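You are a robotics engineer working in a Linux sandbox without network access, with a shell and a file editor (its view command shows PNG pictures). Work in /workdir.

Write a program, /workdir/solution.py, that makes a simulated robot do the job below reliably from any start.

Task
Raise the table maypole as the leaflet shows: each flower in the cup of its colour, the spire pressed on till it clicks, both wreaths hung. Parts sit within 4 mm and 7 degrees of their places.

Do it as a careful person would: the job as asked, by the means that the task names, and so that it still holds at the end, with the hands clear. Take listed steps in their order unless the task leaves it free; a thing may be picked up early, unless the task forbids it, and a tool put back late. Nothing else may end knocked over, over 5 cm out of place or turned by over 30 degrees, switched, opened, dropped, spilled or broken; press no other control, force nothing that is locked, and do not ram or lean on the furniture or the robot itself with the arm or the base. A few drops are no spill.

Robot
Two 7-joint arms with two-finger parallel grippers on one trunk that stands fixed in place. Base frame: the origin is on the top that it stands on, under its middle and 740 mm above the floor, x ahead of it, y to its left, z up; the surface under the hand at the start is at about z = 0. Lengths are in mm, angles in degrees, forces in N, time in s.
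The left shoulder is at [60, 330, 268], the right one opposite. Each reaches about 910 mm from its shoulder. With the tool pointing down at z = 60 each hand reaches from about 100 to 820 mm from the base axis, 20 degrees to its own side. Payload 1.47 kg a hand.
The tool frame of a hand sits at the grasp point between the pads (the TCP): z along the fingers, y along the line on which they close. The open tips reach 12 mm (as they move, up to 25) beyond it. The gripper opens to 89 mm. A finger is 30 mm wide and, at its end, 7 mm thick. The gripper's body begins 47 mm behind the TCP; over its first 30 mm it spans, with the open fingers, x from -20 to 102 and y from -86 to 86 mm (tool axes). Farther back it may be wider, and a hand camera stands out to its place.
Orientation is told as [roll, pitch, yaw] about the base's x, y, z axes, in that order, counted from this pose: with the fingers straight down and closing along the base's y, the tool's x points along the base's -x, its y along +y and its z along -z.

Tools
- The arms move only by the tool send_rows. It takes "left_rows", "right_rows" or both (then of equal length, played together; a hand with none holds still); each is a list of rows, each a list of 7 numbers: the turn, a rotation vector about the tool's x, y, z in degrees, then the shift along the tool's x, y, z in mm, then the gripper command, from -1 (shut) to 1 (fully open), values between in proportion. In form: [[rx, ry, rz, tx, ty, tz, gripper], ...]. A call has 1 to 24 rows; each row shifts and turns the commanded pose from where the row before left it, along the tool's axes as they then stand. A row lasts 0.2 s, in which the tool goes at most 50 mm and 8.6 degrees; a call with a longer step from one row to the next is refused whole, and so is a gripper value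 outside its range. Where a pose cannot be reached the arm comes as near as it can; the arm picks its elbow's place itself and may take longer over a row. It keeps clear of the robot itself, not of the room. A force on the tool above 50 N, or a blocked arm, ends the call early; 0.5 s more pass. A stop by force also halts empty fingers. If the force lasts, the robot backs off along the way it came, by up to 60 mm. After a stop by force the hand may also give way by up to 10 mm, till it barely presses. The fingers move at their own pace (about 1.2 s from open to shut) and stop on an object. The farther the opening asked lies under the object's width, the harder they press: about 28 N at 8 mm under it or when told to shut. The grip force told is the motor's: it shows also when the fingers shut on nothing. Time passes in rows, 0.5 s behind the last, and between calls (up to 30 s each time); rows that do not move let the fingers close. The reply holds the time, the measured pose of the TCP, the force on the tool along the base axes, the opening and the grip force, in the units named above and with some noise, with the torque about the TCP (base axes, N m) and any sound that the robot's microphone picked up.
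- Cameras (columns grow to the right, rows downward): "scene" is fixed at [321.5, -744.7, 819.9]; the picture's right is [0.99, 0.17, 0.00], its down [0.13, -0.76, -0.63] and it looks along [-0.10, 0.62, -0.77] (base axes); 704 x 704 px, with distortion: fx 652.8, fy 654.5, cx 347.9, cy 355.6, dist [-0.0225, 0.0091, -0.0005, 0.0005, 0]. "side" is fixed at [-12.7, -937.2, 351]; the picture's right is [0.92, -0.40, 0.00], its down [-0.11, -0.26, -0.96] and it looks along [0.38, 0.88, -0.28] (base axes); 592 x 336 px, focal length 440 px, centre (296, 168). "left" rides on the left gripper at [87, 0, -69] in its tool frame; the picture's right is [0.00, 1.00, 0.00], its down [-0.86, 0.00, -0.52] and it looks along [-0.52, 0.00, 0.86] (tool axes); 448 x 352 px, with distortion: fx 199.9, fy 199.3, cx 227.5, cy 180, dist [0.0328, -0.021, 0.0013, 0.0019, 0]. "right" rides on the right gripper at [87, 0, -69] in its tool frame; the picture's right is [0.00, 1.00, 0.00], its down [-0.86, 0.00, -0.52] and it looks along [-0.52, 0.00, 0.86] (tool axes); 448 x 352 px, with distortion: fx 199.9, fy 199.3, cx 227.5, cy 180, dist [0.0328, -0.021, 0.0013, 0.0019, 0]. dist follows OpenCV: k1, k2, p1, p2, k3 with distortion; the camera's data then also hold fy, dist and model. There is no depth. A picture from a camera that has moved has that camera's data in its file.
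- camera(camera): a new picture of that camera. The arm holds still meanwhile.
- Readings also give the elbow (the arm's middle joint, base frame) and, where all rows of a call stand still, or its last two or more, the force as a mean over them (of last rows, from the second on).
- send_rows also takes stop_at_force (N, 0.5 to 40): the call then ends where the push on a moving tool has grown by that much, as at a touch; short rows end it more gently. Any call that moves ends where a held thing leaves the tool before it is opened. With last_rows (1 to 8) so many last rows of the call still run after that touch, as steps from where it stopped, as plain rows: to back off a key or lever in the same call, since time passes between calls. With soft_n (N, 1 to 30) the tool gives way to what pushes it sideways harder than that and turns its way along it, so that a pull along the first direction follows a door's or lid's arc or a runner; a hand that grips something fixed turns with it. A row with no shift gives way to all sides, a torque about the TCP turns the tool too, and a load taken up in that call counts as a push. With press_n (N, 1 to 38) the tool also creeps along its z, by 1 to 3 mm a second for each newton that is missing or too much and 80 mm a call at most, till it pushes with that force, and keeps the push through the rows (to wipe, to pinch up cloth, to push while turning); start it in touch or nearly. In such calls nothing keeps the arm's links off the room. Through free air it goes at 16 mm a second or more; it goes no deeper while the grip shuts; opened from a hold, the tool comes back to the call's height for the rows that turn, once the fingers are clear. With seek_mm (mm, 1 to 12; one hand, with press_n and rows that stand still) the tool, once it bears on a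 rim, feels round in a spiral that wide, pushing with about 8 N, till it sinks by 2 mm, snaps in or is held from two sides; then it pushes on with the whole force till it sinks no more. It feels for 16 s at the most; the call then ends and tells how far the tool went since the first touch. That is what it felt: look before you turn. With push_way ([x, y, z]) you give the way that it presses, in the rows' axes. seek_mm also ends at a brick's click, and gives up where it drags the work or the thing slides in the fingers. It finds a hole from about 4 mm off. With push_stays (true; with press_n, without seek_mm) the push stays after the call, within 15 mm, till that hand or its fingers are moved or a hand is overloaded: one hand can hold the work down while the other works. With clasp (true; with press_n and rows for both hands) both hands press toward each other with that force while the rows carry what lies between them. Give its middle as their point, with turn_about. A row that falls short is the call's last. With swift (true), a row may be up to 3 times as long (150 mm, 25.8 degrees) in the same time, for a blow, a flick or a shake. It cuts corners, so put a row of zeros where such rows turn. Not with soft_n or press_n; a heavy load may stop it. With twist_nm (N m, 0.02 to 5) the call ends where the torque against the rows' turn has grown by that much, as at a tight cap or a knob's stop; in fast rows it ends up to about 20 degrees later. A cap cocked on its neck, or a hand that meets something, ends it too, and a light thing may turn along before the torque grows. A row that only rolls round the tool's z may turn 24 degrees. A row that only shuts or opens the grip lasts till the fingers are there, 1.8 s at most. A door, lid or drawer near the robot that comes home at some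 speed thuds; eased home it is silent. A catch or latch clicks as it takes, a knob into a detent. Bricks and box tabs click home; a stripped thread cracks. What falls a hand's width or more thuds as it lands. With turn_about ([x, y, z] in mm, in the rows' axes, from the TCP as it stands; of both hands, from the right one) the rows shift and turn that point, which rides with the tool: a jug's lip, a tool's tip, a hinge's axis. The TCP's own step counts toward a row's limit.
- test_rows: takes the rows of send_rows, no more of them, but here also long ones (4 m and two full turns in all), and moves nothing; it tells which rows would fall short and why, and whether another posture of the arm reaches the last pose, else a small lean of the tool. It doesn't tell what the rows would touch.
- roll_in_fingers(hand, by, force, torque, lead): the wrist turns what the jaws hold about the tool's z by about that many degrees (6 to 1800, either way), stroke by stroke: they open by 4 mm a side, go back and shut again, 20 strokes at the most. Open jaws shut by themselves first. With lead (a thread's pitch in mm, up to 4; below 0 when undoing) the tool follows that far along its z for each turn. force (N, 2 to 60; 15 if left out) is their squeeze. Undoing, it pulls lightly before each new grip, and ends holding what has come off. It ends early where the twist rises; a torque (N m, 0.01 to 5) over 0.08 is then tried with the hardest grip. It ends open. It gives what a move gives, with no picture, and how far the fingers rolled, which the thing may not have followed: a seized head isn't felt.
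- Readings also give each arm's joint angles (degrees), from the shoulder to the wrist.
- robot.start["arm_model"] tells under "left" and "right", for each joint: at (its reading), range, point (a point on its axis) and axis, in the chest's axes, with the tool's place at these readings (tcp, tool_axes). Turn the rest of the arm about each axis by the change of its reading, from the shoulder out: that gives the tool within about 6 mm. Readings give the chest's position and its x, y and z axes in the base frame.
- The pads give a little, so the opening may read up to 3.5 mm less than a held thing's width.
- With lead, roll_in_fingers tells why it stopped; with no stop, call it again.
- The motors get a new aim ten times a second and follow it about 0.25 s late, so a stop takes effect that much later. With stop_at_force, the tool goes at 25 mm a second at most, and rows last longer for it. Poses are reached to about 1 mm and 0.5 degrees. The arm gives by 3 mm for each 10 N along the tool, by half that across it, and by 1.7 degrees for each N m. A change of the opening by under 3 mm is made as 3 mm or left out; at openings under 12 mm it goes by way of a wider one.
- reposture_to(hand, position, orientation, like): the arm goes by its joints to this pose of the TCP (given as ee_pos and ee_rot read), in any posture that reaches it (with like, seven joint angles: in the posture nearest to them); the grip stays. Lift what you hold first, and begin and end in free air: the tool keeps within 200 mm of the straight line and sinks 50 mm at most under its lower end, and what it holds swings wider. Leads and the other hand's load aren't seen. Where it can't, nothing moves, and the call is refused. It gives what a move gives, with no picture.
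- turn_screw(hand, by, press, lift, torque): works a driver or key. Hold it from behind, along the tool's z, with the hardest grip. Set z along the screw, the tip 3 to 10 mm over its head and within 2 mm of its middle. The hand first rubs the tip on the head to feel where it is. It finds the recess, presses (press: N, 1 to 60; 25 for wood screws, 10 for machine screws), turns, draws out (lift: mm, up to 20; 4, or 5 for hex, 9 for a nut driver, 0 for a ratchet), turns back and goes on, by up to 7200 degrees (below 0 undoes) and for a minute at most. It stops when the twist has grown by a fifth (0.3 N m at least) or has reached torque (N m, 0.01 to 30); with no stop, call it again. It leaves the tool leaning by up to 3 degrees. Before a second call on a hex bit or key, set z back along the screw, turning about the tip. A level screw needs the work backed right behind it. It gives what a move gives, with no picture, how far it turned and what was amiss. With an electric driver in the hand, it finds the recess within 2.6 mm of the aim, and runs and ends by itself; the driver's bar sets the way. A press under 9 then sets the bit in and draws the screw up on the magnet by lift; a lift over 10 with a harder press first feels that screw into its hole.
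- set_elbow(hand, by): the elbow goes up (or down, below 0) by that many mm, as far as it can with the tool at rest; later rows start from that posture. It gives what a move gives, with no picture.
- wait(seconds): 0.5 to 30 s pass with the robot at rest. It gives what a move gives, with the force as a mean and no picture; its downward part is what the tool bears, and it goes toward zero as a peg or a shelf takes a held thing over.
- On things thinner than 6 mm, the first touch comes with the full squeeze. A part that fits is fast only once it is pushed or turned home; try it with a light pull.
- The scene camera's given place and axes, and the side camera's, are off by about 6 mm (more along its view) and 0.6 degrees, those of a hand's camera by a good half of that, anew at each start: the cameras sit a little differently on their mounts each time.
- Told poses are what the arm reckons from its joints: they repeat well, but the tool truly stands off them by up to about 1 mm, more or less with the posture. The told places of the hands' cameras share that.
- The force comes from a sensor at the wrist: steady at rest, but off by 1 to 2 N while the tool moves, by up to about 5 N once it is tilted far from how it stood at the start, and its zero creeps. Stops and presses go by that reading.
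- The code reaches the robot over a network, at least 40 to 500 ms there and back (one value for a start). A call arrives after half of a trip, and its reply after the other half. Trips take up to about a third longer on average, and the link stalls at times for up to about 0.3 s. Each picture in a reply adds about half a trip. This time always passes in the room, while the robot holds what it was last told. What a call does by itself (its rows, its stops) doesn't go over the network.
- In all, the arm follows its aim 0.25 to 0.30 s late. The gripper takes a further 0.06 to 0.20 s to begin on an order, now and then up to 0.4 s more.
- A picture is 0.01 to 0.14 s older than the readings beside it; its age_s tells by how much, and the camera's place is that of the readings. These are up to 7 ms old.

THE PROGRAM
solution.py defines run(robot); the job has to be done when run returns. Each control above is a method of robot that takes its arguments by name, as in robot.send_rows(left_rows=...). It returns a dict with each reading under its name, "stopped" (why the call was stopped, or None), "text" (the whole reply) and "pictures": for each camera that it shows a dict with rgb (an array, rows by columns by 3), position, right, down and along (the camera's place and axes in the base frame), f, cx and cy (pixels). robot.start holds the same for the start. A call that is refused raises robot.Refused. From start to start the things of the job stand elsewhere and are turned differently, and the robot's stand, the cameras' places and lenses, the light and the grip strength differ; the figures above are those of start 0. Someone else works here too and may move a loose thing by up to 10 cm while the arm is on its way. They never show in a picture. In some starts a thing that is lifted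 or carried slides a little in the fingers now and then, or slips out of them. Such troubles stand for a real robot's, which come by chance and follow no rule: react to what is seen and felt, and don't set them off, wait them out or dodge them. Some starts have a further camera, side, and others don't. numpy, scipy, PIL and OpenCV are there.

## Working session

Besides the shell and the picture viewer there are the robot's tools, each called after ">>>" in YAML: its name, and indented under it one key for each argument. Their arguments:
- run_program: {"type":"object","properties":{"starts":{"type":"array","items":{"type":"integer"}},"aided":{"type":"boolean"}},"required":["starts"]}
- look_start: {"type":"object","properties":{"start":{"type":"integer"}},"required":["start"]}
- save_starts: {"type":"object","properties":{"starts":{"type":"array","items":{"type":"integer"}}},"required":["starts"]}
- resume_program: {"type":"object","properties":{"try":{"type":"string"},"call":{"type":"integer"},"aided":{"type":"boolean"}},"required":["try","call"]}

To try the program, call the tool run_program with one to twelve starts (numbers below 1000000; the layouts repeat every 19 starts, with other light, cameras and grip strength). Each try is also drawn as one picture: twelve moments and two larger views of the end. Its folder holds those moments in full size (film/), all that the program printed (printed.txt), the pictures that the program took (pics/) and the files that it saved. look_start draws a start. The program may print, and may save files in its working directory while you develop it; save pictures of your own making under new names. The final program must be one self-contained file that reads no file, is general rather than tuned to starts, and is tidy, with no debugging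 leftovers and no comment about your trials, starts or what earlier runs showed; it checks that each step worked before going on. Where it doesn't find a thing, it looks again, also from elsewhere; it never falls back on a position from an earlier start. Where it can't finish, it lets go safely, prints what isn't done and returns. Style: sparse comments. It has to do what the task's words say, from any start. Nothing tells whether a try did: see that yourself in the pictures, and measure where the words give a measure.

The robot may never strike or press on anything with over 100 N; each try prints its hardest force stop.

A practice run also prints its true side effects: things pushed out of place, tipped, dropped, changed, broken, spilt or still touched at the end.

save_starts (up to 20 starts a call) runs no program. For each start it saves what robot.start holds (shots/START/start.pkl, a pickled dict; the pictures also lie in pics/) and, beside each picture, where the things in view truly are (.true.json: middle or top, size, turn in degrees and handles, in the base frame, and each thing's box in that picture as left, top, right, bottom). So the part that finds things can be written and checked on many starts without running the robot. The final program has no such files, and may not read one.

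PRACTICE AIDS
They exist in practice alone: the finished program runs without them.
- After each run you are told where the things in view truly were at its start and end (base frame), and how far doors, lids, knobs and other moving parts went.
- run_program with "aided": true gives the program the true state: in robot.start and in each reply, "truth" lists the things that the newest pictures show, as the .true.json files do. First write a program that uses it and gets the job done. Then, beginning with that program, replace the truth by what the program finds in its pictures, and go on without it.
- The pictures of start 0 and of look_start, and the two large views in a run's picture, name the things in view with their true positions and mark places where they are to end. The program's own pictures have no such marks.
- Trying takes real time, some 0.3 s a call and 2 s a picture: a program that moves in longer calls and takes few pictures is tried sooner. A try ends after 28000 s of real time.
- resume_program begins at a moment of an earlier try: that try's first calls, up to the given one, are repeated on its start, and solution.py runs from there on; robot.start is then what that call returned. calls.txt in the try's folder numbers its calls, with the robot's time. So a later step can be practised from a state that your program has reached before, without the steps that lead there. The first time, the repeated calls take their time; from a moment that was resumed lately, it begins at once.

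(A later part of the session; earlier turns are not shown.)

```bash
cd /workdir && cat src/40_sight.py src/50_parts.py
```

```text
# ---------------------------------------------------------------- sight

# A colour is a stretch in the plane of log(red / green) and log(blue / green): its ends, its width, its least brightness.
PALETTE = {
    "white": ((0.0, 0.0), (0.06, -0.07), 0.09, 85), "blue": ((-0.2, 0.35), (-0.4, 0.55), 0.2, 20),
    "yellow": ((0.1, -0.75), (0.28, -1.5), 0.17, 40), "red": ((0.8, -0.1), (1.3, -0.15), 0.25, 30),
    "purple": ((0.27, 0.42), (0.48, 0.7), 0.17, 20), "orange": ((0.49, -0.58), (0.68, -1.0), 0.13, 60),
    "pink": ((0.2, 0.09), (0.52, 0.06), 0.12, 85), "green": ((-0.24, -0.38), (-0.45, -0.72), 0.2, 0),
    "moss": ((-0.17, -0.45), (-0.22, -0.6), 0.14, 30), "gold": ((0.2, -0.72), (0.45, -1.5), 0.19, 30),
    "wood": ((0.08, -0.18), (0.28, -0.4), 0.13, 40), "board": ((0.05, -0.15), (0.12, -0.22), 0.12, 60),
}
LOOKALIKE = {"moss": "green", "gold": "yellow"}
TABLE = ((-120, 760), (-720, 620))


def sigmoid(x):
    return 0.5 + 0.5 * np.tanh(x / 2)


class View:
    """One picture of a hand's camera."""

    def __init__(self, picture, arm):
        axes = np.array([picture[k] for k in ("right", "down", "along")]).T
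        self.told = frame(picture["position"], Rotation.from_matrix(axes).as_matrix())
        self.arm, self.blockers = arm, arm.blockers()
        self.focal = np.array([picture["f"], picture.get("fy", picture["f"])])
        self.centre = np.array([picture["cx"], picture["cy"]])
        self.dist = picture.get("dist", np.zeros(5))
        self.rgb = cv2.GaussianBlur(np.asarray(picture["rgb"], np.float32), (0, 0), 0.6)
        self.size = np.array(self.rgb.shape[1::-1])
        self.maps = {}

    @property
    def pose(self):
        return self.told @ self.arm.lens

    def project(self, points, pose=None):
        """Pixels of the points; those behind the camera land far outside."""
        T = self.pose if pose is None else pose
        q = (points - T[:3, 3]) @ T[:3, :3]
        depth = np.maximum(q[..., 2], 1e-2)
        x, y = q[..., 0] / depth, q[..., 1] / depth
        k1, k2, p1, p2, k3 = self.dist
        r = x * x + y * y
        near, s = r < 2.5, np.minimum(r, 2.5)
        scale = 1 + s * (k1 + s * (k2 + s * k3))
        bent = [x * scale + near * (2 * p1 * x * y + p2 * (r + 2 * x * x)), y * scale + near * (p1 * (r + 2 * y * y) + 2 * p2 * x * y)]
        return np.stack(bent, axis=-1) * self.focal + self.centre

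    def inside(self, pixels, margin=0.0):
        return np.all((pixels >= margin) & (pixels <= self.size - 1 - margin), axis=-1)

    def likeness(self, colour):
        if colour not in self.maps:
            bright = self.rgb.max(axis=2)
            if colour == "dark":
                self.maps[colour] = np.clip(2.5 * (1 - (bright + 8) / (cv2.dilate(bright, np.ones((9, 9))) + 8)), 0, 1)
            elif colour == "paper":
                self.maps[colour] = cv2.morphologyEx(self.likeness("white"), cv2.MORPH_CLOSE, np.ones((25, 25)))
            elif colour == "pale":
                ground = cv2.morphologyEx(bright, cv2.MORPH_OPEN, np.ones((25, 25)))
                self.maps[colour] = np.clip(2 * (1 - (ground + 8) / (bright + 8)), 0, 1) * self.likeness("wood")
            else:
                a, b, width, least = (np.float32(v) for v in PALETTE[colour])
                logs = np.log(self.rgb + 8)
                offset = logs[..., ::2] - logs[..., 1:2] - a
                offset -= np.clip(offset @ (b - a) / ((b - a) @ (b - a)), 0, 1)[..., None] * (b - a)
                self.maps[colour] = sigmoid((width - np.hypot(offset[..., 0], offset[..., 1])) / 0.025) * sigmoid((bright - least + 10) / 6)
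        return self.maps[colour]

    def evidence(self, colour, known, patch):
        """Where the colour shows, in patches of at most that many pixels across; NaN where a known thing explains it."""
        like = cv2.GaussianBlur(self.likeness(colour), (0, 0), 1.0)
        mask = np.zeros(like.shape, np.uint8)
        kin = ("robot", "paper", LOOKALIKE.get(colour, colour))
        for s in self.blockers + [s for s in known if LOOKALIKE.get(s.colour, s.colour) in kin]:
            pixels = self.project(s.edges[:, 0])
            pixels = pixels[self.inside(pixels, -500)]
            if len(pixels) > 2:
                cv2.fillConvexPoly(mask, cv2.convexHull(np.round(pixels).astype(np.int32)), 1)
        if patch:
            like = like - cv2.morphologyEx(like, cv2.MORPH_OPEN, np.ones((patch, patch)))
        return np.where(cv2.dilate(mask, np.ones((5, 5))), np.nan, like)

    def outline(self, solids, others):
        """Points where the solids show an edge: against what is behind them, or where a lit top meets a darker side."""
        eye = self.pose[:3, 3]
        edges = np.concatenate([s.edges for s in solids])
        owner = np.repeat(np.arange(len(solids)), [len(s.edges) for s in solids])
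        scene = solids + others + self.blockers
        colours = np.array([s.colour or "" for s in scene])
        far = np.linalg.norm(edges[:, 0] - eye, axis=1)
        breadth = np.einsum("nki,ni->nk", edges[:, 2:], eye - edges[:, 0]) * (self.focal[0] / far ** 2)[:, None]
        rise = unit(edges[:, 2:])[..., 2]
        sliver = (breadth > 0) & (breadth < 3.5) & (rise < 0.5) & (np.abs(edges[:, 1, 2:]) < 0.5)
        crease = np.all(breadth > 0, axis=1) & (rise.max(axis=1) > 0.7) & (rise.min(axis=1) < 0.3) & (breadth.max(axis=1) > 3)
        keep = np.flatnonzero((crease | (breadth[:, 0] * breadth[:, 1] < 0) & ~sliver.any(axis=1)) & (colours[owner] != "moss"))
        keep = keep[self.inside(self.project(edges[keep, 0]), 4)]
        points, way, owner, far, crease = edges[keep, 0], edges[keep, 1], owner[keep], far[keep], crease[keep]
        side = unit(edges[keep, 2:]) * ~(crease[:, None] & (rise[keep] > 0.7))[..., None]
        out = unit(np.cross(way, points - eye))
        out *= np.sign(np.sum(out * side.sum(axis=1), axis=1))[:, None]
        free = np.ones(len(keep), bool)
        for sign in (1, -1) if len(keep) else ():
            entry = hits(eye, points + sign * out * (0.3 + far[:, None] / 400), scene)
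            entry[np.arange(len(keep)), owner] = np.inf
            depth = (entry.min(axis=1) - 1) * far
            if sign > 0:
                free &= np.isinf(depth) | (colours[entry.argmin(axis=1)] != colours[owner]) & (depth > -2.5)
            else:
                free &= depth > np.where(crease & (colours[owner] != "dark"), 1.0, -2.5)
        points, way, out = points[free], way[free], out[free]
        pixels = self.project(points)
        normals = unit(self.project(points + 0.1 * way) - pixels)[:, ::-1] * (1, -1)
        normals *= np.sign(np.sum(normals * (self.project(points + 0.1 * out) - pixels), axis=1))[:, None]
        return points, normals, colours[owner[free]], crease[free]

    def find_edges(self, pixels, normals, colours, creases, reach):
        """For each pixel the edge of its colour along its normal: how far off it lies, and how clear it is."""
        steps = np.arange(-np.ceil(reach) - 2, np.ceil(reach) + 2.1, 0.5)
        at = (pixels[:, None] + steps[:, None] * normals[:, None]).astype(np.float32)
        rgb = cv2.remap(self.rgb, at, None, cv2.INTER_CUBIC, borderMode=cv2.BORDER_REPLICATE)
        like = np.zeros(at.shape[:2])
        for colour in set(colours):
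            like[colours == colour] = cv2.remap(self.likeness(colour), at[colours == colour], None, cv2.INTER_LINEAR)
        slope = np.linalg.norm(rgb[:, 4:] - rgb[:, :-4], axis=2)
        before, here, after = slope[:, 1:-3], slope[:, 2:-2], slope[:, 3:-1]
        inner, outer = np.maximum(like[:, :-8], like[:, 2:-6]), like[:, 8:]
        bright = rgb.max(axis=2) + 8
        darker = np.clip(3 * (1 - bright[:, 8:] / bright[:, :-8]), 0, 1) * (creases & (colours != "dark"))[:, None]
        clear = inner * np.maximum(darker, 1 - np.where(colours == "wood", 0.4, 0.8)[:, None] * outer) * here / (here + 14)
        clear *= (here >= before) & (here > after)
        best = np.argmax(clear * np.exp(-0.7 * (steps[4:-4] / reach) ** 2), axis=1)
        before, here, after, clear = (v[np.arange(len(best)), best] for v in (before, here, after, clear))
        return steps[4:-4][best] + 0.25 * np.clip((after - before) / np.maximum(2 * here - before - after, 1e-6), -1, 1), clear


class Guess:
    """A pose of a shape and how far it may be off: mm along and degrees about the given axes, at the pivot."""

    def __init__(self, shape, pose, doubt, pivot=None, axes=np.eye(4)):
        self.shape, self.first, self.doubt = shape, pose, np.array(doubt, float)
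        pivot = np.mean([s.T[:3, 3] for s in shape], axis=0) if pivot is None else pivot
        self.hinge = frame(put(pose, pivot), axes[:3, :3])
        self.pose, self.match, self.total, self.merit = pose, 0.0, 0, 0.0

    def moved(self, six):
        return self.hinge @ nudge(six * self.doubt) @ inv(self.hinge) @ self.first


def fit(guesses, views, others, slack=(), reaches=(5, 3, 1.5, 1, 1)):
    """Moves the guesses till their outlines lie on the edges in the views. Each reach (mm) is one round.

    slack lists (views, doubt) for cameras whose place may be off too; their corrections are returned."""
    group = {id(v): len(guesses) + k for k, (members, _) in enumerate(slack) for v in members}
    x = np.zeros((len(guesses) + len(slack), 6))

    def camera(view, x):
        k = group.get(id(view))
        return view.pose if k is None else view.pose @ nudge(x[k] * slack[k - len(guesses)][1])

    for reach in reaches:
        shapes = [placed(g.shape, g.pose) for g in guesses]
        rows, gaps, weights, scales, owners = [np.zeros((0, x.size))], [[]], [[]], [[]], [[]]
        for (i, g), view in itertools.product(enumerate(guesses), views):
            points, normals, colours, creases = view.outline(shapes[i], sum(shapes[:i] + shapes[i + 1:], others))
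            if len(points) < 4:
                continue
            local = put(inv(g.pose), points)
            pixels = view.project(points, camera(view, x))
            per_mm = view.focal[0] / np.median((points - view.pose[:3, 3]) @ view.pose[:3, 2])
            gap, clear = view.find_edges(pixels, normals, colours, creases, max(2.0, reach * per_mm))
            J = np.zeros((len(points),) + x.shape)
            for k, n in itertools.product({i, group.get(id(view), i)}, range(6)):
                y = x.copy()
                y[k, n] += 0.01
                J[:, k, n] = 100 * np.sum((view.project(put(g.moved(y[i]), local), camera(view, y)) - pixels) * normals, axis=1)
            rows.append(J.reshape(len(points), -1))
            gaps.append(gap)
            weights.append(clear)
            scales.append(np.full(len(gap), max(0.6, 0.3 * reach * per_mm, 0.45 * per_mm)))
            owners.append(np.full(len(gap), i))
        J, gap, clear, scale, owner = (np.concatenate(v) for v in (rows, gaps, weights, scales, owners))
        step = np.zeros(x.size)
        for relax in (3, 2, 1.5, 1, 1):
            w = clear / (1 + ((gap - J @ step) / (relax * scale)) ** 2) / (relax * scale / 0.6)
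            normal = J.T @ (w[:, None] * J) + np.eye(x.size)
            step = np.linalg.solve(normal, J.T @ (w * gap) - x.ravel())
        x += step.reshape(x.shape)
        good = (clear > 0.2) & (np.abs(gap - J @ step) < 2 * scale)
        for i, g in enumerate(guesses):
            g.pose, g.total = g.moved(x[i]), np.sum(owner == i)
            g.match = np.sum(good & (owner == i)) / (g.total + 5)
    return [nudge(x[len(guesses) + k] * doubt) for k, (_, doubt) in enumerate(slack)]


def peaks(points, values, spacing, count):
    chosen = []
    for i in np.argsort(-values)[:3000]:
        if len(chosen) == count or values[i] < max(0.1, 0.35 * values.max()):
            break
        if all(np.linalg.norm(points[i] - points[j]) > spacing for j in chosen):
            chosen.append(i)
    return points[chosen]


def search(thing, views, known, spot=None, radius=140.0):
    """Likely poses of a thing that rests on the table, or near the spot, as (score, pose, freedom), the best first."""
    maps = {(id(v), c): v.evidence(c, known, thing.patch) for v in views for c, _, _ in thing.probes}

    def support(colour, points):
        total, count = np.zeros(points.shape[:-1]), np.zeros(points.shape[:-1])
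        for v in views:
            pixels = np.round(v.project(points))
            seen = v.inside(pixels)
            pixels = np.where(seen[..., None], pixels, 0).astype(int)
            value = maps[id(v), colour][pixels[..., 1], pixels[..., 0]]
            seen &= np.isfinite(value)
            total += np.where(seen, value, 0)
            count += seen
        return (total + 0.1) / (count + 0.7)

    def score(poses):
        return sum(weight * support(c, spread(poses, points)).mean(axis=1) for c, weight, points in thing.probes)

    (x0, x1), (y0, y1) = TABLE if spot is None else [(v - radius, v + radius) for v in spot[:2]]
    key, _, anchors = thing.probes[0]
    grid = np.stack(np.meshgrid(np.arange(x0, x1, 6), np.arange(y0, y1, 6), thing.heights), axis=-1).reshape(-1, 3)
    size = np.linalg.norm(np.ptp(anchors, axis=0))
    seeds = peaks(grid, support(key, grid), max(22, size / 5), 7)
    found, dice = [], np.random.default_rng(0)
    for rest, free in thing.rests if len(seeds) else ():
        turned = np.array([turn(Z, yaw) @ rest for yaw in range(0, 360, thing.yaw_step)])
        picks = np.repeat(turned, len(anchors), axis=0)
        picks[:, :3, 3] -= spread(turned, anchors).reshape(-1, 3)
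        poses = np.concatenate([frame(seed) @ picks for seed in seeds])
        if not free[2]:
            poses[:, 2, 3] = rest[2, 3]
        scores, refined = score(poses), []
        for _ in range(4):
            best = poses[scores.argmax()]
            scores[np.abs(spread(poses, anchors) - put(best, anchors)).mean(axis=(1, 2)) < max(8, size / 15)] = 0
            for stride in np.geomspace(max(5, size / 15), 1.5, 6):
                steps = np.vstack([np.zeros(6), dice.normal(0, 1, (100, 6)) * np.repeat([stride, min(12, 150 * stride / size)], 3) * free])
                centre = put(best, anchors.mean(axis=0))
                tries = np.tile(best, (len(steps), 1, 1))
                tries[:, :3, 3] -= centre
                tries[:, :3] = Rotation.from_rotvec(steps[:, 3:], degrees=True).as_matrix() @ tries[:, :3]
                tries[:, :3, 3] += centre + steps[:, :3]
                values = score(tries)
                best = tries[values.argmax()]
            refined.append((values.max(), best, np.array(free)))
        found += sorted(refined, key=lambda f: -f[0])[:2]
    return sorted(found, key=lambda f: -f[0])


def recognise(thing, views, others, spot=None, radius=140.0):
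    """The best guess for a thing at rest, or None. Its merit joins how well the colours and the edges agree."""
    found, guesses = search(thing, views, others, spot, radius), []
    for score, pose, free in found:
        if score > max(0.15, 0.7 * found[0][0]):
            for spin in thing.spins:
                guess = Guess(thing.looks, pose @ turn(Z, spin), np.minimum(3 * free, 1) * thing.doubt + 0.01, axes=pose)
                fit([guess], views, others, reaches=thing.reaches)
                guess.merit = guess.match * score
                guesses.append(guess)
    return max(guesses, key=lambda g: g.merit, default=None)

# ---------------------------------------------------------------- the things on the table

FLAT, UPRIGHT, LYING = (1, 1, 0, 0, 0, 1), (1, 1, 1, 0.05, 0.05, 1), (1, 1, 1, 0.35, 0.35, 1)


def lattice(xs, ys, zs):
    return np.array(list(itertools.product(xs, ys, zs)), float)


def circle(radius, z, count=6, at=(0, 0)):
    a = np.arange(count) * 2 * np.pi / count
    return np.column_stack([at[0] + radius * np.cos(a), at[1] + radius * np.sin(a), np.full(count, z)])


class Thing:
    """A probe is a colour, a weight and points that show it; a rest is a way to lie, and what is then free."""
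    patch, yaw_step, rests = 0, 10, [(np.eye(4), FLAT)]
    spins, doubt, reaches = (0,), (8, 8, 8, 4, 4, 4), (9, 6, 4, 3)
    pose = None

    @property
    def looks(self):
        return self.shape

    def solids(self):
        return [] if self.pose is None else placed(self.shape, self.pose)

    def marks(self):
        return put(self.pose, np.vstack([points for _, weight, points in self.probes if weight > 0]))

    def middle(self):
        return self.marks().mean(axis=0)


class Leaflet(Thing):
    name, shape, heights = "leaflet", leaflet_shape(), (30, 80, 130)
    looks = shape[:1]
    probes = [("paper", 1, put(shape[0].T, lattice(np.linspace(-200, 200, 5), [-4], np.linspace(-144, 144, 4)))),
              ("paper", -0.3, put(shape[0].T, lattice(np.linspace(-200, 200, 5), [-4], (-168, 168)))),
              ("paper", -0.3, put(shape[0].T, lattice((-224, 224), [-4], np.linspace(-144, 144, 4))))]


class FlowerBoard(Thing):
    name, shape, heights = "flower board", flower_board_shape(), (23,)
    looks = shape[1:]
    probes = [("pale", 0.8, lattice((-108, -75, -45, -15, 15, 45, 75, 108), (-117, -103, -47, -33), [23])),
              ("pale", -0.3, lattice((-124, 124), (-110, -40), [23])),
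              ("pale", -0.3, lattice((-90, 0, 90), (-90, -60, -20), [23])),
              ("board", 0.2, lattice((-100, 0, 100), (60, 130), [9]))]


class Foot(Thing):
    name, shape, heights = "foot", foot_shape(), (32,)
    reaches = (8, 4, 2, 1)
    probes = [(c, 0.1, circle(7, CUP_TOP, 4, cup_at(c))) for c in COLOURS[1:] + COLOURS[:1]] + [("moss", 0.3, circle(32, 20, 7))]


class Part(Thing):
    """A part goes to its site on its base by the steps of its route, which are offsets in the site's frame."""
    patch, yaw_step, heights = 45, 20, (8, 18, 30, 44, 58)
    doubt, reaches = (4, 4, 4, 8, 8, 20), (5, 3, 1.5, 1)
    # Where on the pads a part may lie: across them and along them.
    offsets = [(x, z) for x in (0, -5, 5, -9, 9) for z in (11.5, 14, 16.5, 19, 21)]
    seated, in_hand, width, home = False, None, 0.0, None

    def __init__(self, base):
        self.base = base

    def up(self):
        return self.pose[2, :3]

    def closing_lines(self, step):
        """Turns about a rod's own axis that put y level, or at every step if it stands."""
        if self.up()[2] > 0.85:
            return [turn(Z, 90 + a) for a in range(0, 360, step)]
        return [turn(Z, heading(self.up()) + a) for a in (0, 180)]

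    def grips(self):
        """For each hold its width and the choice of (cost, tool pose in the part's frame)."""
        for cost, hold, width, offsets in self.holds():
            if (self.pose @ hold)[2, 2] > 0.45:
                yield width, [(cost + 1.5 * abs(x - offsets[0][0]) + 3 * abs(z - offsets[0][1]),
                               hold @ frame(R=DOWN) @ shift(-x, 0, -z)) for x, z in offsets]

    def balls(self, T):
        points = np.concatenate([s.edges[::max(1, len(s.edges) // 24), 0] for s in self.shape])
        points = put(T, points[::max(1, len(points) // 70)])
        return np.column_stack([points, np.ones(len(points))])


class Flower(Part):
    spins, route = (0, 20, 40), [(0, 0, 28), (0, 0, 15.5)]
    rests = [(np.eye(4), UPRIGHT), (turn(Y, 76), LYING)]
    seats = [turn(Z, a) for a in range(0, 360, 60)]

    def __init__(self, base, colour):
        super().__init__(base)
        self.name, self.colour, self.shape = colour + " flower", colour, flower_shape(colour)
        self.probes = [(colour, 0.7, circle(9, 41)), ("green", 0.3, lattice([0], [0], (3, 9, 15, 21, 27)))]

    def site(self, base):
        return base @ shift(*cup_at(self.colour), CUP_FLOOR)

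    def holds(self):
        for line, lean in itertools.product(self.closing_lines(60), (0, -20, 20, -40, 40, -52, 52, -64, 64, -76, 76)):
            yield 1.2 * abs(lean), shift(z=40.5) @ line @ turn(Y, lean), 25.5, self.offsets
            if abs(lean) > 70:
                yield 300, shift(z=15) @ line @ turn(Y, lean), 6.2, [(0, 19), (0, 21)]


class Mast(Part):
    name, shape, yaw_step = "mast", mast_shape(), 10
    spins, route = (0, 45, 90, 135), [(0, 0, 36), (0, 0, 24)]
    rests = [(turn(Y, 90), LYING)]
    seats = [np.eye(4), turn(Z, 180)]
    probes = [("green", 0.75, lattice((-4, 4), [0], np.linspace(27, 172, 8))),
              ("pale", 0.25, lattice([0], [0], (5, 12, 19, 181, 188)))]

    def site(self, base):
        return base @ shift(z=CUP_FLOOR)

    def holds(self):
        for h, line, lean in itertools.product((100, 75, 125), self.closing_lines(30), (-55, 55, -70, 70, -85, 85)):
            yield abs(h - 100) + abs(lean) - 55, shift(z=h) @ line @ turn(Y, lean), 16.0, self.offsets


class Crossbar(Part):
    name, shape, yaw_step = "crossbar", crossbar_shape(), 10
    doubt, route = (4, 4, 4, 10, 6, 6), [(0, 0, 38), (0, 0, 18)]
    rests = [(turn(X, roll), LYING) for roll in (0, 90, 180, 270)]
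    seats = [np.eye(4)]
    probes = [("green", 0.75, lattice(np.linspace(-91, 91, 8), (-5, 5), [8])),
              ("gold", 0.25, lattice((-HOOK_OUT, HOOK_OUT), [10], (-8, -18, -28)))]

    def site(self, base):
        return base @ shift(z=SHOULDER)

    def holds(self):
        for x, roll, flip, lean in itertools.product((0, -48, 48), (0, 90, 270), (0, 180), (0, -30, 30)):
            if x or not roll:
                hold = shift(x, 0, BAR_HEIGHT / 2) @ turn(X, roll) @ turn(Z, flip) @ turn(Y, lean)
                yield abs(x) + abs(lean), hold, 16.0 if roll else 17.5, self.offsets[2:]


class Spire(Part):
    name, shape = "spire", spire_shape()
    route = [(0, 0, 26), (0, 0, 15)]
    rests = [(turn(Y, 87), LYING), (np.eye(4), UPRIGHT)]
    seats = [turn(Z, a) for a in range(0, 360, 20)]
    probes = [("green", 0.6, lattice((-3, 3), [0], (3, 15, 27, 39, 51))),
              ("gold", 0.4, np.vstack([circle(6, 66, 4), (0, 0, 75)]))]

    def site(self, base):
        return base @ shift(z=PIN_FOOT)

    def holds(self):
        for h, line, lean in itertools.product((30, 20), self.closing_lines(30), (-60, 60, -74, 74, -87, 87)):
            yield 2 * (30 - h) + abs(lean) - 60, shift(z=h) @ line @ turn(Y, lean), 14.7, self.offsets


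class Wreath(Part):
    name, shape = "wreath", wreath_shape()
    doubt, route = (4, 4, 4, 10, 10, 0), [(0, -35, 12), (0, 0, 12)]
    rests = [(turn(X, 90), LYING), (np.eye(4), LYING)]
    seats = [turn(X, flip) @ turn(Z, a) for flip in (90, -90) for a in range(0, 360, 10)]
    probes = [("green", 1, circle(WREATH_RING, 0, 10)), ("green", -0.3, circle(4, 0, 3))]

    def __init__(self, base, end):
        super().__init__(base)
        self.end = end

    def site(self, base):
        return level(base @ shift(self.end * HOOK_OUT, 0, HOOK_FLOOR)) @ shift(z=WREATH_TUBE - WREATH_RING - 1)

    def holds(self):
        if abs(self.up()[2]) < 0.7:
            for face, side, lean in itertools.product((Z, -Z), (-26, 26), (0, -20, 20)):
                top = self.up() * (1, 1, 0)
                yield abs(lean), along((0, 0, 0), top, np.cross(face, top)) @ turn(Y, lean), 11.5, [(side, 27)]
        else:
            for yaw, lean in itertools.product(range(0, 360, 30), (0, -15, 15)):
                hold = turn(X, 90 - 90 * np.sign(self.up()[2])) @ turn(Z, yaw) @ turn(Y, lean)
                yield 0, hold, 56.0, [(x, z) for x in (0, -7, 7) for z in (15, 16.5, 18)]


class PoleBoard(Thing):
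    name, shape, heights, patch = "pole board", pole_board_shape(), (25, 45, 62), 45
    load = [(Mast, along((-99.5, -69, 25), X, Z)), (Crossbar, shift(z=54)),
            (Wreath, shift(-55, 90, 37) @ turn(X, 90)), (Wreath, shift(55, 90, 37) @ turn(X, 90))]
    looks = [s for kind, T in load for s in placed(kind.shape, T)]
    probes = [("green", 1, np.vstack([put(T, kind.probes[0][2][::3]) for kind, T in load])),
              ("green", -0.3, lattice((0, -110, 110), [90], (25, 45)))]
```

```bash
cd /workdir && cat src/60_scene.py src/95_log.py replay.py ed.py build.py
```

```text
# ---------------------------------------------------------------- looking round

# Eye and target of the left hand's survey; the right hand's is its mirror image.
SURVEY = (((280, 420, 440), (330, 400, 0)), ((380, 300, 440), (470, 220, 0)), ((300, 140, 470), (520, -40, 50)),
          ((250, 240, 440), (200, 230, 0)), ((230, 90, 440), (90, 80, 0)))
# Bearing, distance and height of the eye from the foot, and the hand's yaw.
CALIBRATION = ((180, 70, 260, 0), (250, 70, 195, 70), (110, 70, 195, -70), (180, 130, 200, 0), (0, 30, 330, 0))
MOUNT_DOUBT = np.array([4, 4, 5, 0.4, 0.4, 0.4])
ARM_DOUBT = np.array([1.5, 1.5, 1.5, 0.15, 0.15, 0.15])


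class Scene:
    """What is known of the table."""

    def __init__(self, rig):
        self.rig, self.stand = rig, stand_shape()
        self.leaflet, self.foot, self.flower_board, self.pole_board = Leaflet(), Foot(), FlowerBoard(), PoleBoard()
        self.flowers = [Flower(self.foot, c) for c in COLOURS]
        self.mast = Mast(self.foot)
        self.bar, self.spire = Crossbar(self.mast), Spire(self.mast)
        self.wreaths = [Wreath(self.bar, -1), Wreath(self.bar, 1)]
        self.furniture = [self.leaflet, self.foot, self.flower_board, self.pole_board]
        self.parts = self.flowers + [self.mast, self.bar, self.spire] + self.wreaths

    def fixed(self, *but):
        return self.stand + [s for t in self.furniture if t not in but for s in t.solids()]

    def loose(self, *but):
        return [s for p in self.parts if p not in but and p.in_hand is None for s in p.solids()]

    def solids(self, *but):
        return self.fixed(*but) + self.loose(*but)

    def obstacles(self):
        """What the hands must keep off: also the room where things not yet found may stand."""
        if any(t.pose is None for t in self.furniture + self.parts):
            return self.solids() + [box(None, (150, TABLE[0][1]), TABLE[1], (0, 280 if self.leaflet.pose is None else 70))]
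        return self.solids()

    def snap(self, arm):
        return View(self.rig.robot.camera(camera=arm.side)["pictures"][arm.side], arm)

    def look(self, arm, eyes, target, yaws=range(0, 360, 30), also=()):
        """A view of the target from the best of the (cost, eye) that can be reached, or None."""
        solids, now = self.obstacles() + list(also), tool_vector(arm.aim)
        arm.open_wide(solids)
        options = [(cost + c, T, []) for cost, eye in eyes for c, T in eye_poses(eye, target, yaws)]
        options.sort(key=lambda o: o[0] + 0.15 * np.linalg.norm(o[1][:3, 3] - now[:3]) + 0.3 * abs(wrap(tool_vector(o[1])[5] - now[5])))
        gaps = hand_gap([T for _, T, _ in options[:600]], arm.width, solids + self.rig.other(arm).solids()) if options else []
        options = [o for o, gap in zip(options, gaps) if gap > 18]
        for batch in (options[:16], options[16:200:4], options[200::8]):
            if arm.travel(batch, solids) is not None:
                return self.snap(arm)
        return None

    def look_at(self, arm, marks, count, far=175, rises=(50, 65), but=(), also=()):
        """Views of the marks from places well apart, where as few as may be are hidden."""
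        target, views = marks.mean(axis=0), []
        screens = self.solids(*but) + self.rig.other(arm).solids()
        rays = [put(turn(Z, a) @ turn(Y, -rise), X) for a in self.rig.dice.uniform(0, 20) + np.arange(0, 360, 20) for rise in rises]
        hidden = [np.mean(hits(target + far * ray, marks, screens).min(axis=1) < 0.97) for ray in rays]
        for _ in range(count):
            eyes = []
            for ray, share in zip(rays, hidden):
                parallax = min([90 - abs(90 - angle(ray, v.pose[:3, 3] - target)) for v in views], default=90)
                if parallax > 20 and share < 0.8:
                    eyes.append((200 * share + 2.5 * max(0, 55 - parallax), target + far * ray))
            view = self.look(arm, eyes, target, also=also)
            views += [view] if view else []
        return views

    def park(self, *arms):
        for arm in arms:
            arm.park(self.obstacles())

    def survey(self, arm, jitter=0.0):
        self.park(self.rig.other(arm))
        views = []
        for eye, target in np.array(SURVEY) * (1, arm.sign, 1):
            eye, target = (p + self.rig.dice.normal(0, jitter, 3) * (1, 1, 0) for p in (eye, target))
            views.append(self.look(arm, [(0, eye), (30, eye + (70, 0, 0))], target))
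        return [v for v in views if v]

    def calibrate(self, arm):
        """Finds how the camera sits on the hand, from views of the foot with the hand turned different ways."""
        self.park(self.rig.other(arm))
        target, views = put(self.foot.pose, (0, 0, 30)), []
        for extra in (35, -10, 80):
            for bearing, out, height, yaw in CALIBRATION:
                eye = target + put(turn(Z, bearing + arm.sign * extra), (out, 0, height))
                views.append(self.look(arm, [(0, eye)], target, yaw + arm.sign * extra + np.array([0, 15, -15])))
            views = [v for v in views if v]
            guess = Guess(self.foot.shape, self.foot.pose, (6, 6, 0.01, 0.01, 0.01, 3))
            lens, = fit([guess], views, self.solids(self.foot), [(views, MOUNT_DOUBT)], (9, 6, 4, 2, 1, 1))
            if guess.match > 0.55 and len(views) >= 4:
                arm.lens, self.foot.pose = arm.lens @ lens, guess.pose
                return views
            self.find(self.foot, views, self.foot.middle())
        raise Trouble(f"the {arm.side} camera could not be calibrated")

    def find(self, thing, views, spot=None, radius=160.0, merit=0.22):
        """Looks for the thing in the views and tells whether it is there."""
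        guess = recognise(thing, views, self.solids(thing), spot, radius) if views else None
        if guess is None or guess.merit < merit:
            return False
        self.put_at(thing, guess.pose)
        return True

    def put_at(self, thing, pose):
        """Notes a new pose; what is seated on the thing goes along."""
        for part in self.parts:
            if part.seated and part.base is thing:
                self.put_at(part, pose @ inv(thing.pose) @ part.pose)
        thing.pose = pose

    def explore(self):
        arms, views = (self.rig.right, self.rig.left), []
        for arm in arms:
            arm.move(shift(z=max(0, 335 - arm.aim[2, 3])) @ arm.aim)
        for jitter in (0, 50, 70):
            views += [v for arm in arms for v in self.survey(arm, jitter)]
            if all([self.find(thing, views, merit=0.15) for thing in self.furniture]):
                break
        else:
            raise Trouble("not found: " + ", ".join(t.name for t in self.furniture if t.pose is None))
        for arm in arms[::-1]:
            views += self.calibrate(arm)
        for thing in (self.leaflet, self.flower_board, self.pole_board):
            guess = Guess(thing.looks, thing.pose, np.array(FLAT) * thing.doubt + 0.01)
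            fit([guess], views, self.solids(thing), reaches=thing.reaches)
            thing.pose = guess.pose
        for part, (_, T) in zip([self.mast, self.bar] + self.wreaths, self.pole_board.load):
            part.pose = self.pole_board.pose @ T
        for part in [self.spire] + self.flowers:
            self.find(part, views)
        for part in self.parts:
            if part.pose is None:
                self.hunt(part)

    def nearest_arms(self, point):
        return sorted((self.rig.left, self.rig.right), key=lambda arm: -arm.sign * (point[1] + 100))

    def hunt(self, thing, spot=None):
        """Looks for a thing that is not where it was: round the spot, then all over the table."""
        arms = [a for a in self.nearest_arms(Y * 300 if spot is None else spot) if a.load is None]
        if thing is not self.foot:
            thing.pose = None
        views = []
        if spot is not None:
            self.park(self.rig.other(arms[0]))
            views = self.look_at(arms[0], circle(90, 20, 8, spot[:2]), 3, 340, (60, 75))
            if self.find(thing, views, spot, 220, 0.3):
                return
        for jitter, arm in itertools.product((20, 60, 90), arms):
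            views += self.survey(arm, jitter)
            if self.find(thing, views):
                return
        raise Trouble(f"the {thing.name} was not found")

    def inspect(self, arm, part):
        """Measures a loose part from near by, and what stands close to it."""
        self.park(self.rig.other(arm))
        for _ in range(3):
            spot, marks = part.middle(), part.marks()
            views = self.look_at(arm, marks, 3, 160 + 0.25 * np.ptp(marks, axis=0).max(), but=[part])
            if len(views) < 2:
                return False
            if not self.find(part, views, spot, 40, 0.3):
                self.hunt(part, spot)
            elif np.linalg.norm(part.middle() - spot) < 40:
                return True
        return False

    def refit(self, arm, views, *parts):
        """Measures the foot, the pole as far as it stands and the parts, as this arm reckons; returns their guesses."""
        slack = [([v], ARM_DOUBT) for v in views if v.arm is not arm]
        pole = [p for p in (self.mast, self.bar, self.spire) if p.seated]
        things = list(dict.fromkeys([self.foot, *pole, *parts]))
        others = self.solids(*things)
        if pole:
            shape = [s for p in pole for s in placed(p.shape, inv(self.mast.pose) @ p.pose)]
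            whole = Guess(shape, self.mast.pose, (0.5, 0.5, 0.5, 3, 3, 3), pivot=(0, 0, 10))
            foot = Guess(self.foot.shape, self.foot.pose, (2, 2, 0.5, 0.01, 0.01, 1.5))
            fit([whole, foot], views, others + [s for p in parts if p not in pole for s in p.solids()], slack, (14, 9, 5, 3))
            if whole.match > 0.3:
                self.put_at(self.mast, whole.pose)
        guesses = {}
        for thing in things:
            if thing is self.foot:
                guesses[thing] = Guess(thing.shape, thing.pose, (2, 2, 0.2, 0.03, 0.03, 1.5))
            elif thing.in_hand is None:
                guesses[thing] = Guess(thing.shape, thing.pose, (2, 2, 2, 3, 3, 3))
            else:
                doubt = (2, 1, 3, 2, 4, 2) if slack else (1.5, 1, 0.1, 0.2, 0.2, 1)
                guesses[thing] = Guess(thing.shape, thing.pose, doubt, put(inv(thing.in_hand), (0, 0, 15)), arm.pose)
        fit(list(guesses.values()), views, others, slack, (6, 4, 2.5, 1.5, 1, 1))
        for thing, guess in guesses.items():
            if guess.match > 0.35:
                self.put_at(thing, guess.pose)
        return guesses


import pickle, time, traceback
np.set_printoptions(precision=1, suppress=True, linewidth=200)
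LOG, SNAPS, TRUTH, STATE = open('log.txt', 'w'), [], [], {}
CENTRE = {Flower: (0, 0, 23), Mast: (0, 0, 102.5), Crossbar: (0, 0, -9.5), Spire: (0, 0, 41), Wreath: (0, 0, 0), Foot: (0, 0, 21.5)}
def log(*a):
    print('%5.0f %4.0f #%d' % (STATE.get('t', 0), time.process_time(), STATE.get('n', 0)), *a, file=LOG, flush=True)
def err(p):
    if p.pose is None or type(p) not in CENTRE: return ''
    c = put(p.pose, CENTRE[type(p)]); w = p.name.split()
    ts = [t for t in TRUTH if all(k in t['name'] for k in w) and 'board' not in t['name'] and 'centre' in t]
    if not ts: return '%s@%s' % (p.name, c)
    t = min(ts, key=lambda t: np.linalg.norm(c - t['centre']))
    return '%s@%s err%s tilt %.1f/%s yaw %.0f/%s' % (p.name, np.round(c), c - t['centre'], angle(p.pose[:3, 2], Z), t.get('tilt'), heading(p.pose[:3, 0]), t.get('yaw'))
def hook(cls, name, after):
    f = getattr(cls, name)
    def g(self, *a, **k):
        try: r = f(self, *a, **k)
        except Trouble as e:
            log('TROUBLE in', name, e); raise
        after(self, r, *a, **k); return r
    setattr(cls, name, g)
class Tap:
    def __init__(s, r): s.r = r; s.start = r.start; s.Refused = r.Refused
    def __getattr__(s, n):
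        def f(**k):
            STATE['n'] = STATE.get('n', 0) + 1
            d = getattr(s.r, n)(**k)
            if 'time' in d: STATE['t'] = d['time']
            if n == 'camera':
                TRUTH[:] = d.get('truth', []); STATE['pic'] = d['pictures'][k['camera']]
            if d.get('heard'): log('   heard', d['heard'])
            if d.get('stopped') and 'stop_at_force' not in k or 'left the' in str(d.get('stopped')): log('   stopped', n, d['stopped'])
            if n == 'reposture_to': log('   reposture', k['hand'])
            return d
        return f
def snapped(s, v, arm):
    v.index = len(SNAPS); g = s.rig
    SNAPS.append(dict(side=arm.side, pic=STATE['pic'], joints=(g.left.joints, g.right.joints), poses=(g.left.pose, g.right.pose), widths=(g.left.width, g.right.width),
                      lens=(g.left.lens, g.right.lens), things=[(t.pose, getattr(t, 'seated', None), getattr(t, 'in_hand', None)) for t in s.furniture + s.parts], truth=list(TRUTH)))
ids = lambda vs: [v.index for v in vs]
hook(Scene, 'snap', snapped)
hook(Scene, 'look', lambda s, r, arm, eyes, target, *a, **k: r or log('   no look', arm.side, len(eyes), target))
hook(Scene, 'calibrate', lambda s, r, arm: log('calib', arm.side, ids(r), arm.lens[:3, 3], turn_of(arm.lens), err(s.foot)))
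_rec = recognise
def recognise(thing, views, *a):
    g = _rec(thing, views, *a); STATE['g'] = g; return g
hook(Scene, 'find', lambda s, r, t, vs, *a, **k: log('find', t.name, r, ids(vs)[-4:], STATE['g'] and '%.2f %.2f' % (STATE['g'].merit, STATE['g'].match), err(t) or t.pose is not None and (t.pose[:2, 3], round(heading(t.pose[:3, 0])))))
hook(Scene, 'refit', lambda s, r, arm, vs, *p: [log('  refit', ids(vs), '%.2f/%d' % (g.match, g.total), err(t), np.array(apart(g.first, g.pose))) for t, g in r.items()])
hook(Job, 'plan_grip', lambda s, r, arm, p, *a: log('grip', arm.side, r and (tool_vector(r[1]), put(inv(r[1]), p.middle()))))
hook(Job, 'take', lambda s, r, arm, p, *a: log('took', p.name, arm.width, arm.joints))
hook(Job, 'push_home', lambda s, r, arm, p, st: log('  push', r, tool_vector(st[-1]), arm.pose[:3, 3] - st[-1][:3, 3], arm.force))
hook(Job, 'measure', lambda s, r, arm, p, vs: log('  miss', r, s.miss(p)[1][:3, 3], turn_of(s.miss(p)[1])))
hook(Job, 'confirm', lambda s, r, arm, p: log('DONE', p.name, s.miss(p)[1][:3, 3], turn_of(s.miss(p)[1])))
hook(Arm, 'creep', lambda s, r, goal, *a: log('   creep', r, s.pose[:3, 3] - goal[:3, 3]))
hook(Arm, 'retrace', lambda s, r, *a: log('   retrace', s.side, r))
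hook(Arm, 'press', lambda s, r, way, force, **k: log('   press', force, k, s.pose[:3, 3], s.force))
for n in ('set_in', 'fetch', 'recover', 'install', 'finish', 'lay_aside'): hook(Job, n, lambda *a, **k: None)
_run = run
def run(robot):
    try: _run(Tap(robot))
    except Exception: log(traceback.format_exc()); raise
    finally: pickle.dump(SNAPS, open('snaps.pkl', 'wb'))
from vis import *
import sys
def state(run,i=-1):
    d=glob.glob(f'runs/{run}*')[0]; s=int(d.split('start')[1].split('_')[0])
    r=F(); r.start=pickle.load(open(f'shots/{s%19}/start.pkl','rb')); r.Refused=KeyError; r.test_rows=lambda **k:{'text':''}
    j=Job(r); S=pickle.load(open(d+'/snaps.pkl','rb'))
    def at(i):
        p=S[i]
        for k,a in enumerate((j.rig.left,j.rig.right)): a.joints,a.pose,a.aim,a.width,a.lens,a.load=p['joints'][k],p['poses'][k],p['poses'][k],p['widths'][k],p['lens'][k],None
        for t,(P,se,H) in zip(j.scene.furniture+j.scene.parts,p['things']):
            t.pose=P
            if se is not None: t.seated,t.in_hand=se,H
    def view(k):
        at(k); v=View(S[k]['pic'],getattr(j.rig,S[k]['side'])); v.raw=S[k]['pic']['rgb']; v.index=k; at(i); return v
    at(i); return j,view,S
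def sub(f,*pairs):
    f='src/'+f; s=open(f).read()
    for a,b in zip(pairs[::2],pairs[1::2]):
        assert a in s,(f,a[:70]); s=s.replace(a,b)
    open(f,'w').write(s)
def between(f,a,b,new):
    f='src/'+f; s=open(f).read(); i=s.index(a); j=s.index(b,i) if b else len(s)
    open(f,'w').write(s[:i]+new+s[j:])
import sys,glob
parts=sorted(glob.glob('src/[1-8]*.py'))+[f'src/{a}' for a in sys.argv[1:]]
open('solution.py','w').write(''.join(open(p).read() for p in parts).rstrip()+'\n')
```

```bash
cd /workdir && ls runs/017_start7 && cut -c1-210 runs/017_start7/log.txt | tail -110
```

```text
calls.txt
film
film.png
log.txt
pics
printed.txt
snaps.pkl
solution.py
  452   62 #379   push False [ 323.  -113.6   73.4   -0.4    0.6  -93. ] [ 0.5 -0.4 11.7] [-0.4 -0.1 -0.9]
  466   63 #390   refit [76, 74, 75] 0.74/831 foot@[364. -73.  22.] err[-0.6 -0.1 -0.2] tilt 0.0/0 yaw 57/57.0 [0.1 0. ]
  466   63 #390   refit [76, 74, 75] 0.64/278 orange flower@[ 322. -113.   73.] err[-0.  -0.2  0.7] tilt 0.3/0 yaw -4/117.0 [0.4 0.6]
  466   63 #390   miss True [-0.3  0.8 28.3] [ 0.3  0.1 -0.6]
  472   63 #394    creep False [ 0.1  0.2 -0.3]
  473   63 #395   push False [ 323.1 -113.4   73.2   -0.8    0.5  -92.5] [-0.  -0.3 12. ] [-0.2 -0.4 -0.7]
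  486   64 #406   refit [79, 77, 78] 0.68/838 foot@[364. -73.  22.] err[-0.6 -0.1 -0.1] tilt 0.0/0 yaw 57/57.0 [0.1 0. ]
  486   64 #406   refit [79, 77, 78] 0.68/282 orange flower@[ 323. -113.   72.] err[-0.3 -0.2  0. ] tilt 0.6/1 yaw -3/117.0 [0.1 0.4]
  486   64 #406   miss True [ 0.2  0.3 27.7] [ 0.7 -0.1  0.3]
  494   64 #413    creep False [ 0.2 -0.4  0.2]
  496   64 #414   push True [ 323.1 -113.2   73.2   -1.1    0.3  -92.8] [ 0.1  0.6 -0.1] [-0.5 -0.8  0. ]
  496   64 #416   refit [81, 80] 0.67/525 foot@[364. -73.  22.] err[-0.7 -0.3 -0. ] tilt 0.0/0 yaw 57/57.0 [0.2 0.2]
  496   64 #416   refit [81, 80] 0.56/155 orange flower@[ 323. -114.   44.] err[-0.5 -0.7 -0.2] tilt 0.3/0 yaw -3/117.0 [0.9 0.3]
  496   64 #416   miss True [-0.3 -0.2 -0.7] [ 0.3  0.2 -0. ]
  500   64 #419   refit [82] 0.77/298 foot@[365. -73.  22.] err[-0.5 -0.3 -0. ] tilt 0.0/0 yaw 57/57.0 [0.2 0.1]
  500   64 #419   refit [82] 0.89/86 orange flower@[ 322. -114.   44.] err[-0.5 -1.1 -0.4] tilt 1.6/0 yaw -3/117.0 [1.  1.6]
  500   64 #419 DONE orange flower [-1.2 -0.4 -0.9] [-0.5  1.5 -0.1]
  510   64 #422    reposture right
  519   66 #432 find pink flower True [83, 84, 85] 0.58 0.89 pink flower@[203. 317.  24.] err[-0.2  0.3  0.5] tilt 0.6/0 yaw 82/-98.0
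  519   67 #443 grip left (array([ 207.6,  323.3,   49.7,  -31.8,   25.2, -128.2]), array([ 7.3,  0. , 20.2]))
  536   67 #450    creep False [-0.4 -0.5  0.5]
  539   67 #452 took pink flower 24.9 [-33.5 -21.4   9.4 162.7  20.2  77.4  14.3]
  543   67 #455   refit [87] 0.74/233 foot@[364. -73.  22.] err[-1.1 -0.3 -0.2] tilt 0.0/0 yaw 57/57.0 [0.6 0.2]
  543   67 #455   refit [87] 0.45/92 pink flower@[ 370. -131.   72.] err[-0.7  0.1  1.1] tilt 0.1/1 yaw 57/-123.0 [0.5 0.1]
  543   67 #455   miss True [ 0.6 -0.8 27.8] [-0.  -0.1 -0.3]
  550   67 #462    creep False [ 0.3  0.1 -0.3]
  552   67 #463   push True [ 375.9 -127.9   70.8  -18.1   35.7 -153.1] [-0.1  0.   0.5] [ 0.7 -0.5  0.3]
  552   68 #464   refit [88] 0.72/249 foot@[364. -73.  22.] err[-1.2 -0.  -0.2] tilt 0.0/0 yaw 57/57.0 [0.3 0. ]
  552   68 #464   refit [88] 0.18/6 pink flower@[ 369. -131.   45.] err[-0.7  0.1  0.8] tilt 0.0/0 yaw 57/-123.0 [0.3 0.1]
  552   68 #464   miss False [-0.1 -0.1  0.5] [ 0.  -0.  -0.3]
  556   68 #467   refit [89] 0.77/288 foot@[363. -73.  22.] err[-1.6 -0.4 -0.2] tilt 0.0/0 yaw 57/57.0 [0.5 0.1]
  556   68 #467   refit [89] 0.69/82 pink flower@[ 369. -132.   45.] err[-1.  -0.6  0.8] tilt 1.3/0 yaw 57/-123.0 [1.1 1.4]
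  556   68 #467 DONE pink flower [-0.8  0.2  0.5] [1.  0.9 0. ]
  568   69 #478 find mast True [90, 91, 92] 0.48 0.73 mast@[ 276. -384.   24.] err[-0.7  1.4 -0.6] tilt 90.4/90 yaw 177/180.0
  568   70 #485 grip right (array([ 276.3, -383.3,   43.1,   35.4,    0.2,  -89.8]), array([-5. ,  0. , 19.3]))
  582   70 #491    creep False [0.3 0.6 0.3]
  585   70 #493 took mast 15.9 [ -21.5  -19.3  -18.1  161.6   24.5   62.  -144.2]
  601   71 #503   refit [96, 94, 95] 0.72/809 foot@[363. -73.  22.] err[-2.2  0.  -0.2] tilt 0.0/0 yaw 57/57.0 [0.8 0.2]
  601   71 #503   refit [96, 94, 95] 0.72/250 mast@[362. -73. 159.] err[-0.9  0.4  0.1] tilt 0.4/0 yaw -123/-123.0 [0.8 0.6]
  601   71 #503   miss True [-0.8  0.5 35.3] [-0.1  0.4  0.4]
  609   71 #510    creep False [-0.1 -1.  -0.1]
  612   71 #511   push True [ 371.5  -57.2  122.5  -48.5   24.6 -117. ] [-0.2 -0.9 -0.3] [-0.3  1.4  0.2]
  612   72 #513   refit [98, 97] 0.66/555 foot@[363. -73.  22.] err[-2.3 -0.3 -0.1] tilt 0.0/0 yaw 57/57.0 [0.4 0.3]
  612   72 #513   refit [98, 97] 0.56/121 mast@[363. -74. 124.] err[-0.8  1.1 -0.4] tilt 0.7/1 yaw -123/-123.0 [1.3 0.9]
  612   72 #513   miss True [ 0.9 -0.1 -0.3] [ 0.4 -0.7  0.1]
  616   72 #518   refit [99, 100] 0.68/588 foot@[363. -74.  22.] err[-2.5 -0.8 -0.1] tilt 0.0/0 yaw 57/57.0 [0.5 0.1]
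  616   72 #518   refit [99, 100] 0.69/215 mast@[360. -70. 123.] err[-0.8  1.1 -0.7] tilt 2.5/3 yaw -123/-123.0 [1.3 0.9]
  616   72 #518 DONE mast [ 3.1 -0.3 -0.5] [-2.4 -0.7 -0.4]
  624   72 #521    reposture left
  634   74 #531 find crossbar True [101, 102, 103] 0.63 0.84 crossbar@[ 346. -381.   44.] err[-0.4  0.6 -0.6] tilt 1.5/0 yaw -90/-90.0
  634   75 #537 grip right (array([ 346.8, -429.2,   81.1,   -0.3,    1.5,  -89.6]), array([48. ,  2.7, 26.1]))
  647   75 #543    creep False [0.2 0.1 0.4]
  650   75 #545 took crossbar 18.0 [ -28.4  -24.5   10.1  156.2    4.5   49.3 -112.7]
  659   76 #554   refit [107, 105, 106] 0.81/541 foot@[364. -73.  22.] err[-1.3  0.4 -0.1] tilt 0.0/0 yaw 57/57.0 [1.6 0.2]
  659   76 #554   refit [107, 105, 106] 0.56/308 mast@[360. -70. 122.] err[-1.2  1.1 -1.8] tilt 2.8/3 yaw -125/-123.0 [1.2 0.4]
  659   76 #554   refit [107, 105, 106] 0.86/568 crossbar@[357. -69. 225.] err[-0.4  1.3 -0.2] tilt 3.0/3 yaw -123/-123.0 [0.2 0.7]
  659   76 #554   miss True [ 0.4  1.7 38.6] [0.  0.6 1.4]
  667   76 #560    creep False [ 0.1  0.1 -0.4]
  670   76 #561   push True [ 328.4 -107.   223.1   -1.3   -1.9 -124.8] [ 0.   0.9 -0.6] [-0.1 -0.1  0.6]
  670   77 #563   refit [109, 108] 0.82/271 foot@[364. -73.  22.] err[-1.2  0.4 -0.1] tilt 0.0/0 yaw 57/57.0 [0. 0.]
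  670   77 #563   refit [109, 108] 0.69/145 mast@[360. -70. 123.] err[-1.3  1.2 -0.8] tilt 3.3/3 yaw -124/-123.0 [1.9 0.6]
  670   77 #563   refit [109, 108] 0.79/331 crossbar@[357. -67. 187.] err[-1.1  1.1 -0.1] tilt 3.2/3 yaw -124/-125.0 [1.3 0.7]
  670   77 #563   miss True [ 0.3 -0.4 -0.2] [-0.3  2.   0.1]
  741   77 #580   refit [110, 111] 0.06/291 foot@[364. -73.  22.] err[ 1.8  7.4 -0.1] tilt 0.0/0 yaw 57/-110.0 [0.7 0.4]
  741   77 #580   refit [110, 111] 0.32/195 mast@[363. -75. 123.] err[-4.3  7.  -1.2] tilt 0.8/3 yaw -114/70.0 [3.7 3.2]
  741   77 #580   refit [110, 111] 0.75/333 crossbar@[370. -83. 186.] err[-0.5 -0.3 -0. ] tilt 2.7/3 yaw 67/66.0 [1.5 1.9]
  752   79 #590   refit [112, 113, 114] 0.06/676 foot@[364. -73.  22.] err[ 1.8  7.4 -0.1] tilt 0.0/0 yaw 57/-110.0 [3.9 0.7]
  752   79 #590   refit [112, 113, 114] 0.30/296 mast@[363. -74. 123.] err[-4.3  7.8 -1.2] tilt 1.0/3 yaw -114/70.0 [5.3 2. ]
  752   79 #590   refit [112, 113, 114] 0.81/838 crossbar@[369. -82. 186.] err[-0.8  0.6  0.1] tilt 3.1/3 yaw 67/66.0 [0.1 0.6]
  752   79 #590 TROUBLE in confirm the crossbar did not stay
  765   81 #602 find crossbar False [115, 116, 117] 0.05 0.15 crossbar@[369. -82. 186.] err[-0.8  0.6  0.1] tilt 3.1/3 yaw 67/66.0
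  772   82 #611 find crossbar False [118, 119, 120] 0.04 0.13 False
  785   85 #626 find crossbar False [122, 123, 124, 125] 0.02 0.08 False
  800   88 #643 find crossbar False [127, 128, 129, 130] 0.03 0.12 False
  815   92 #660 find crossbar False [132, 133, 134, 135] 0.02 0.10 False
  830   96 #677 find crossbar False [137, 138, 139, 140] 0.01 0.03 False
  850   99 #694 find crossbar False [142, 143, 144, 145] 0.01 0.03 False
  867  106 #711 find crossbar False [147, 148, 149, 150] 0.02 0.08 False
  867  106 #711 TROUBLE in fetch the crossbar was not found
  867  106 #711 Traceback (most recent call last):
  File "solution.py", line 1660, in run
    try: _run(Tap(robot))
         ~~~~^^^^^^^^^^^^
  File "solution.py", line 1596, in run
    job.run()
    ~~~~~~~^^
  File "solution.py", line 1589, in run
    self.install(part)
    ~~~~~~~~~~~~^^^^^^
  File "solution.py", line 1617, in g
    try: r = f(self, *a, **k)
             ~^^^^^^^^^^^^^^^
  File "solution.py", line 1566, in install
    arm = self.fetch(part, self.seat_options)
  File "solution.py", line 1617, in g
    try: r = f(self, *a, **k)
             ~^^^^^^^^^^^^^^^
  File "solution.py", line 1416, in fetch
    for arm in self.scene.nearest_arms(part.middle()):
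                                       ~~~~~~~~~~~^^
  File "solution.py", line 979, in middle
    return self.marks().mean(axis=0)
           ~~~~~~~~~~^^
  File "solution.py", line 976, in marks
    return put(self.pose, np.vstack([points for _, weight, points in self.probes if weight > 0]))
  File "solution.py", line 49, in put
    return np.asarray(points, float) @ T[:3, :3].T + T[:3, 3]
                                       ~^^^^^^^^
TypeError: 'NoneType' object is not subscriptable
```

```bash
cd /workdir && ls start0/pics; sed -n 560,585p runs/017_start7/calls.txt | cut -c1-250
```

```text
000_left.json
000_left.png
000_right.json
000_right.png
000_scene.json
000_scene.png
000_side.json
000_side.png
560 667.4 s send_rows
561 669.9 s send_rows
562 669.9 s camera
563 670.0 s camera
564 676.0 s send_rows
565 681.4 s send_rows
566 686.8 s send_rows
567 692.2 s send_rows
568 697.6 s send_rows
569 703.0 s send_rows
570 708.3 s send_rows
571 713.7 s send_rows
572 719.1 s send_rows
573 724.5 s send_rows
574 729.9 s send_rows
575 735.3 s send_rows
576 738.3 s send_rows
577 739.5 s send_rows
578 741.3 s send_rows
579 741.3 s camera
580 741.4 s camera
581 743.7 s send_rows
582 744.0 s test_rows
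583 745.6 s send_rows
584 745.6 s camera
585 745.9 s test_rows
```

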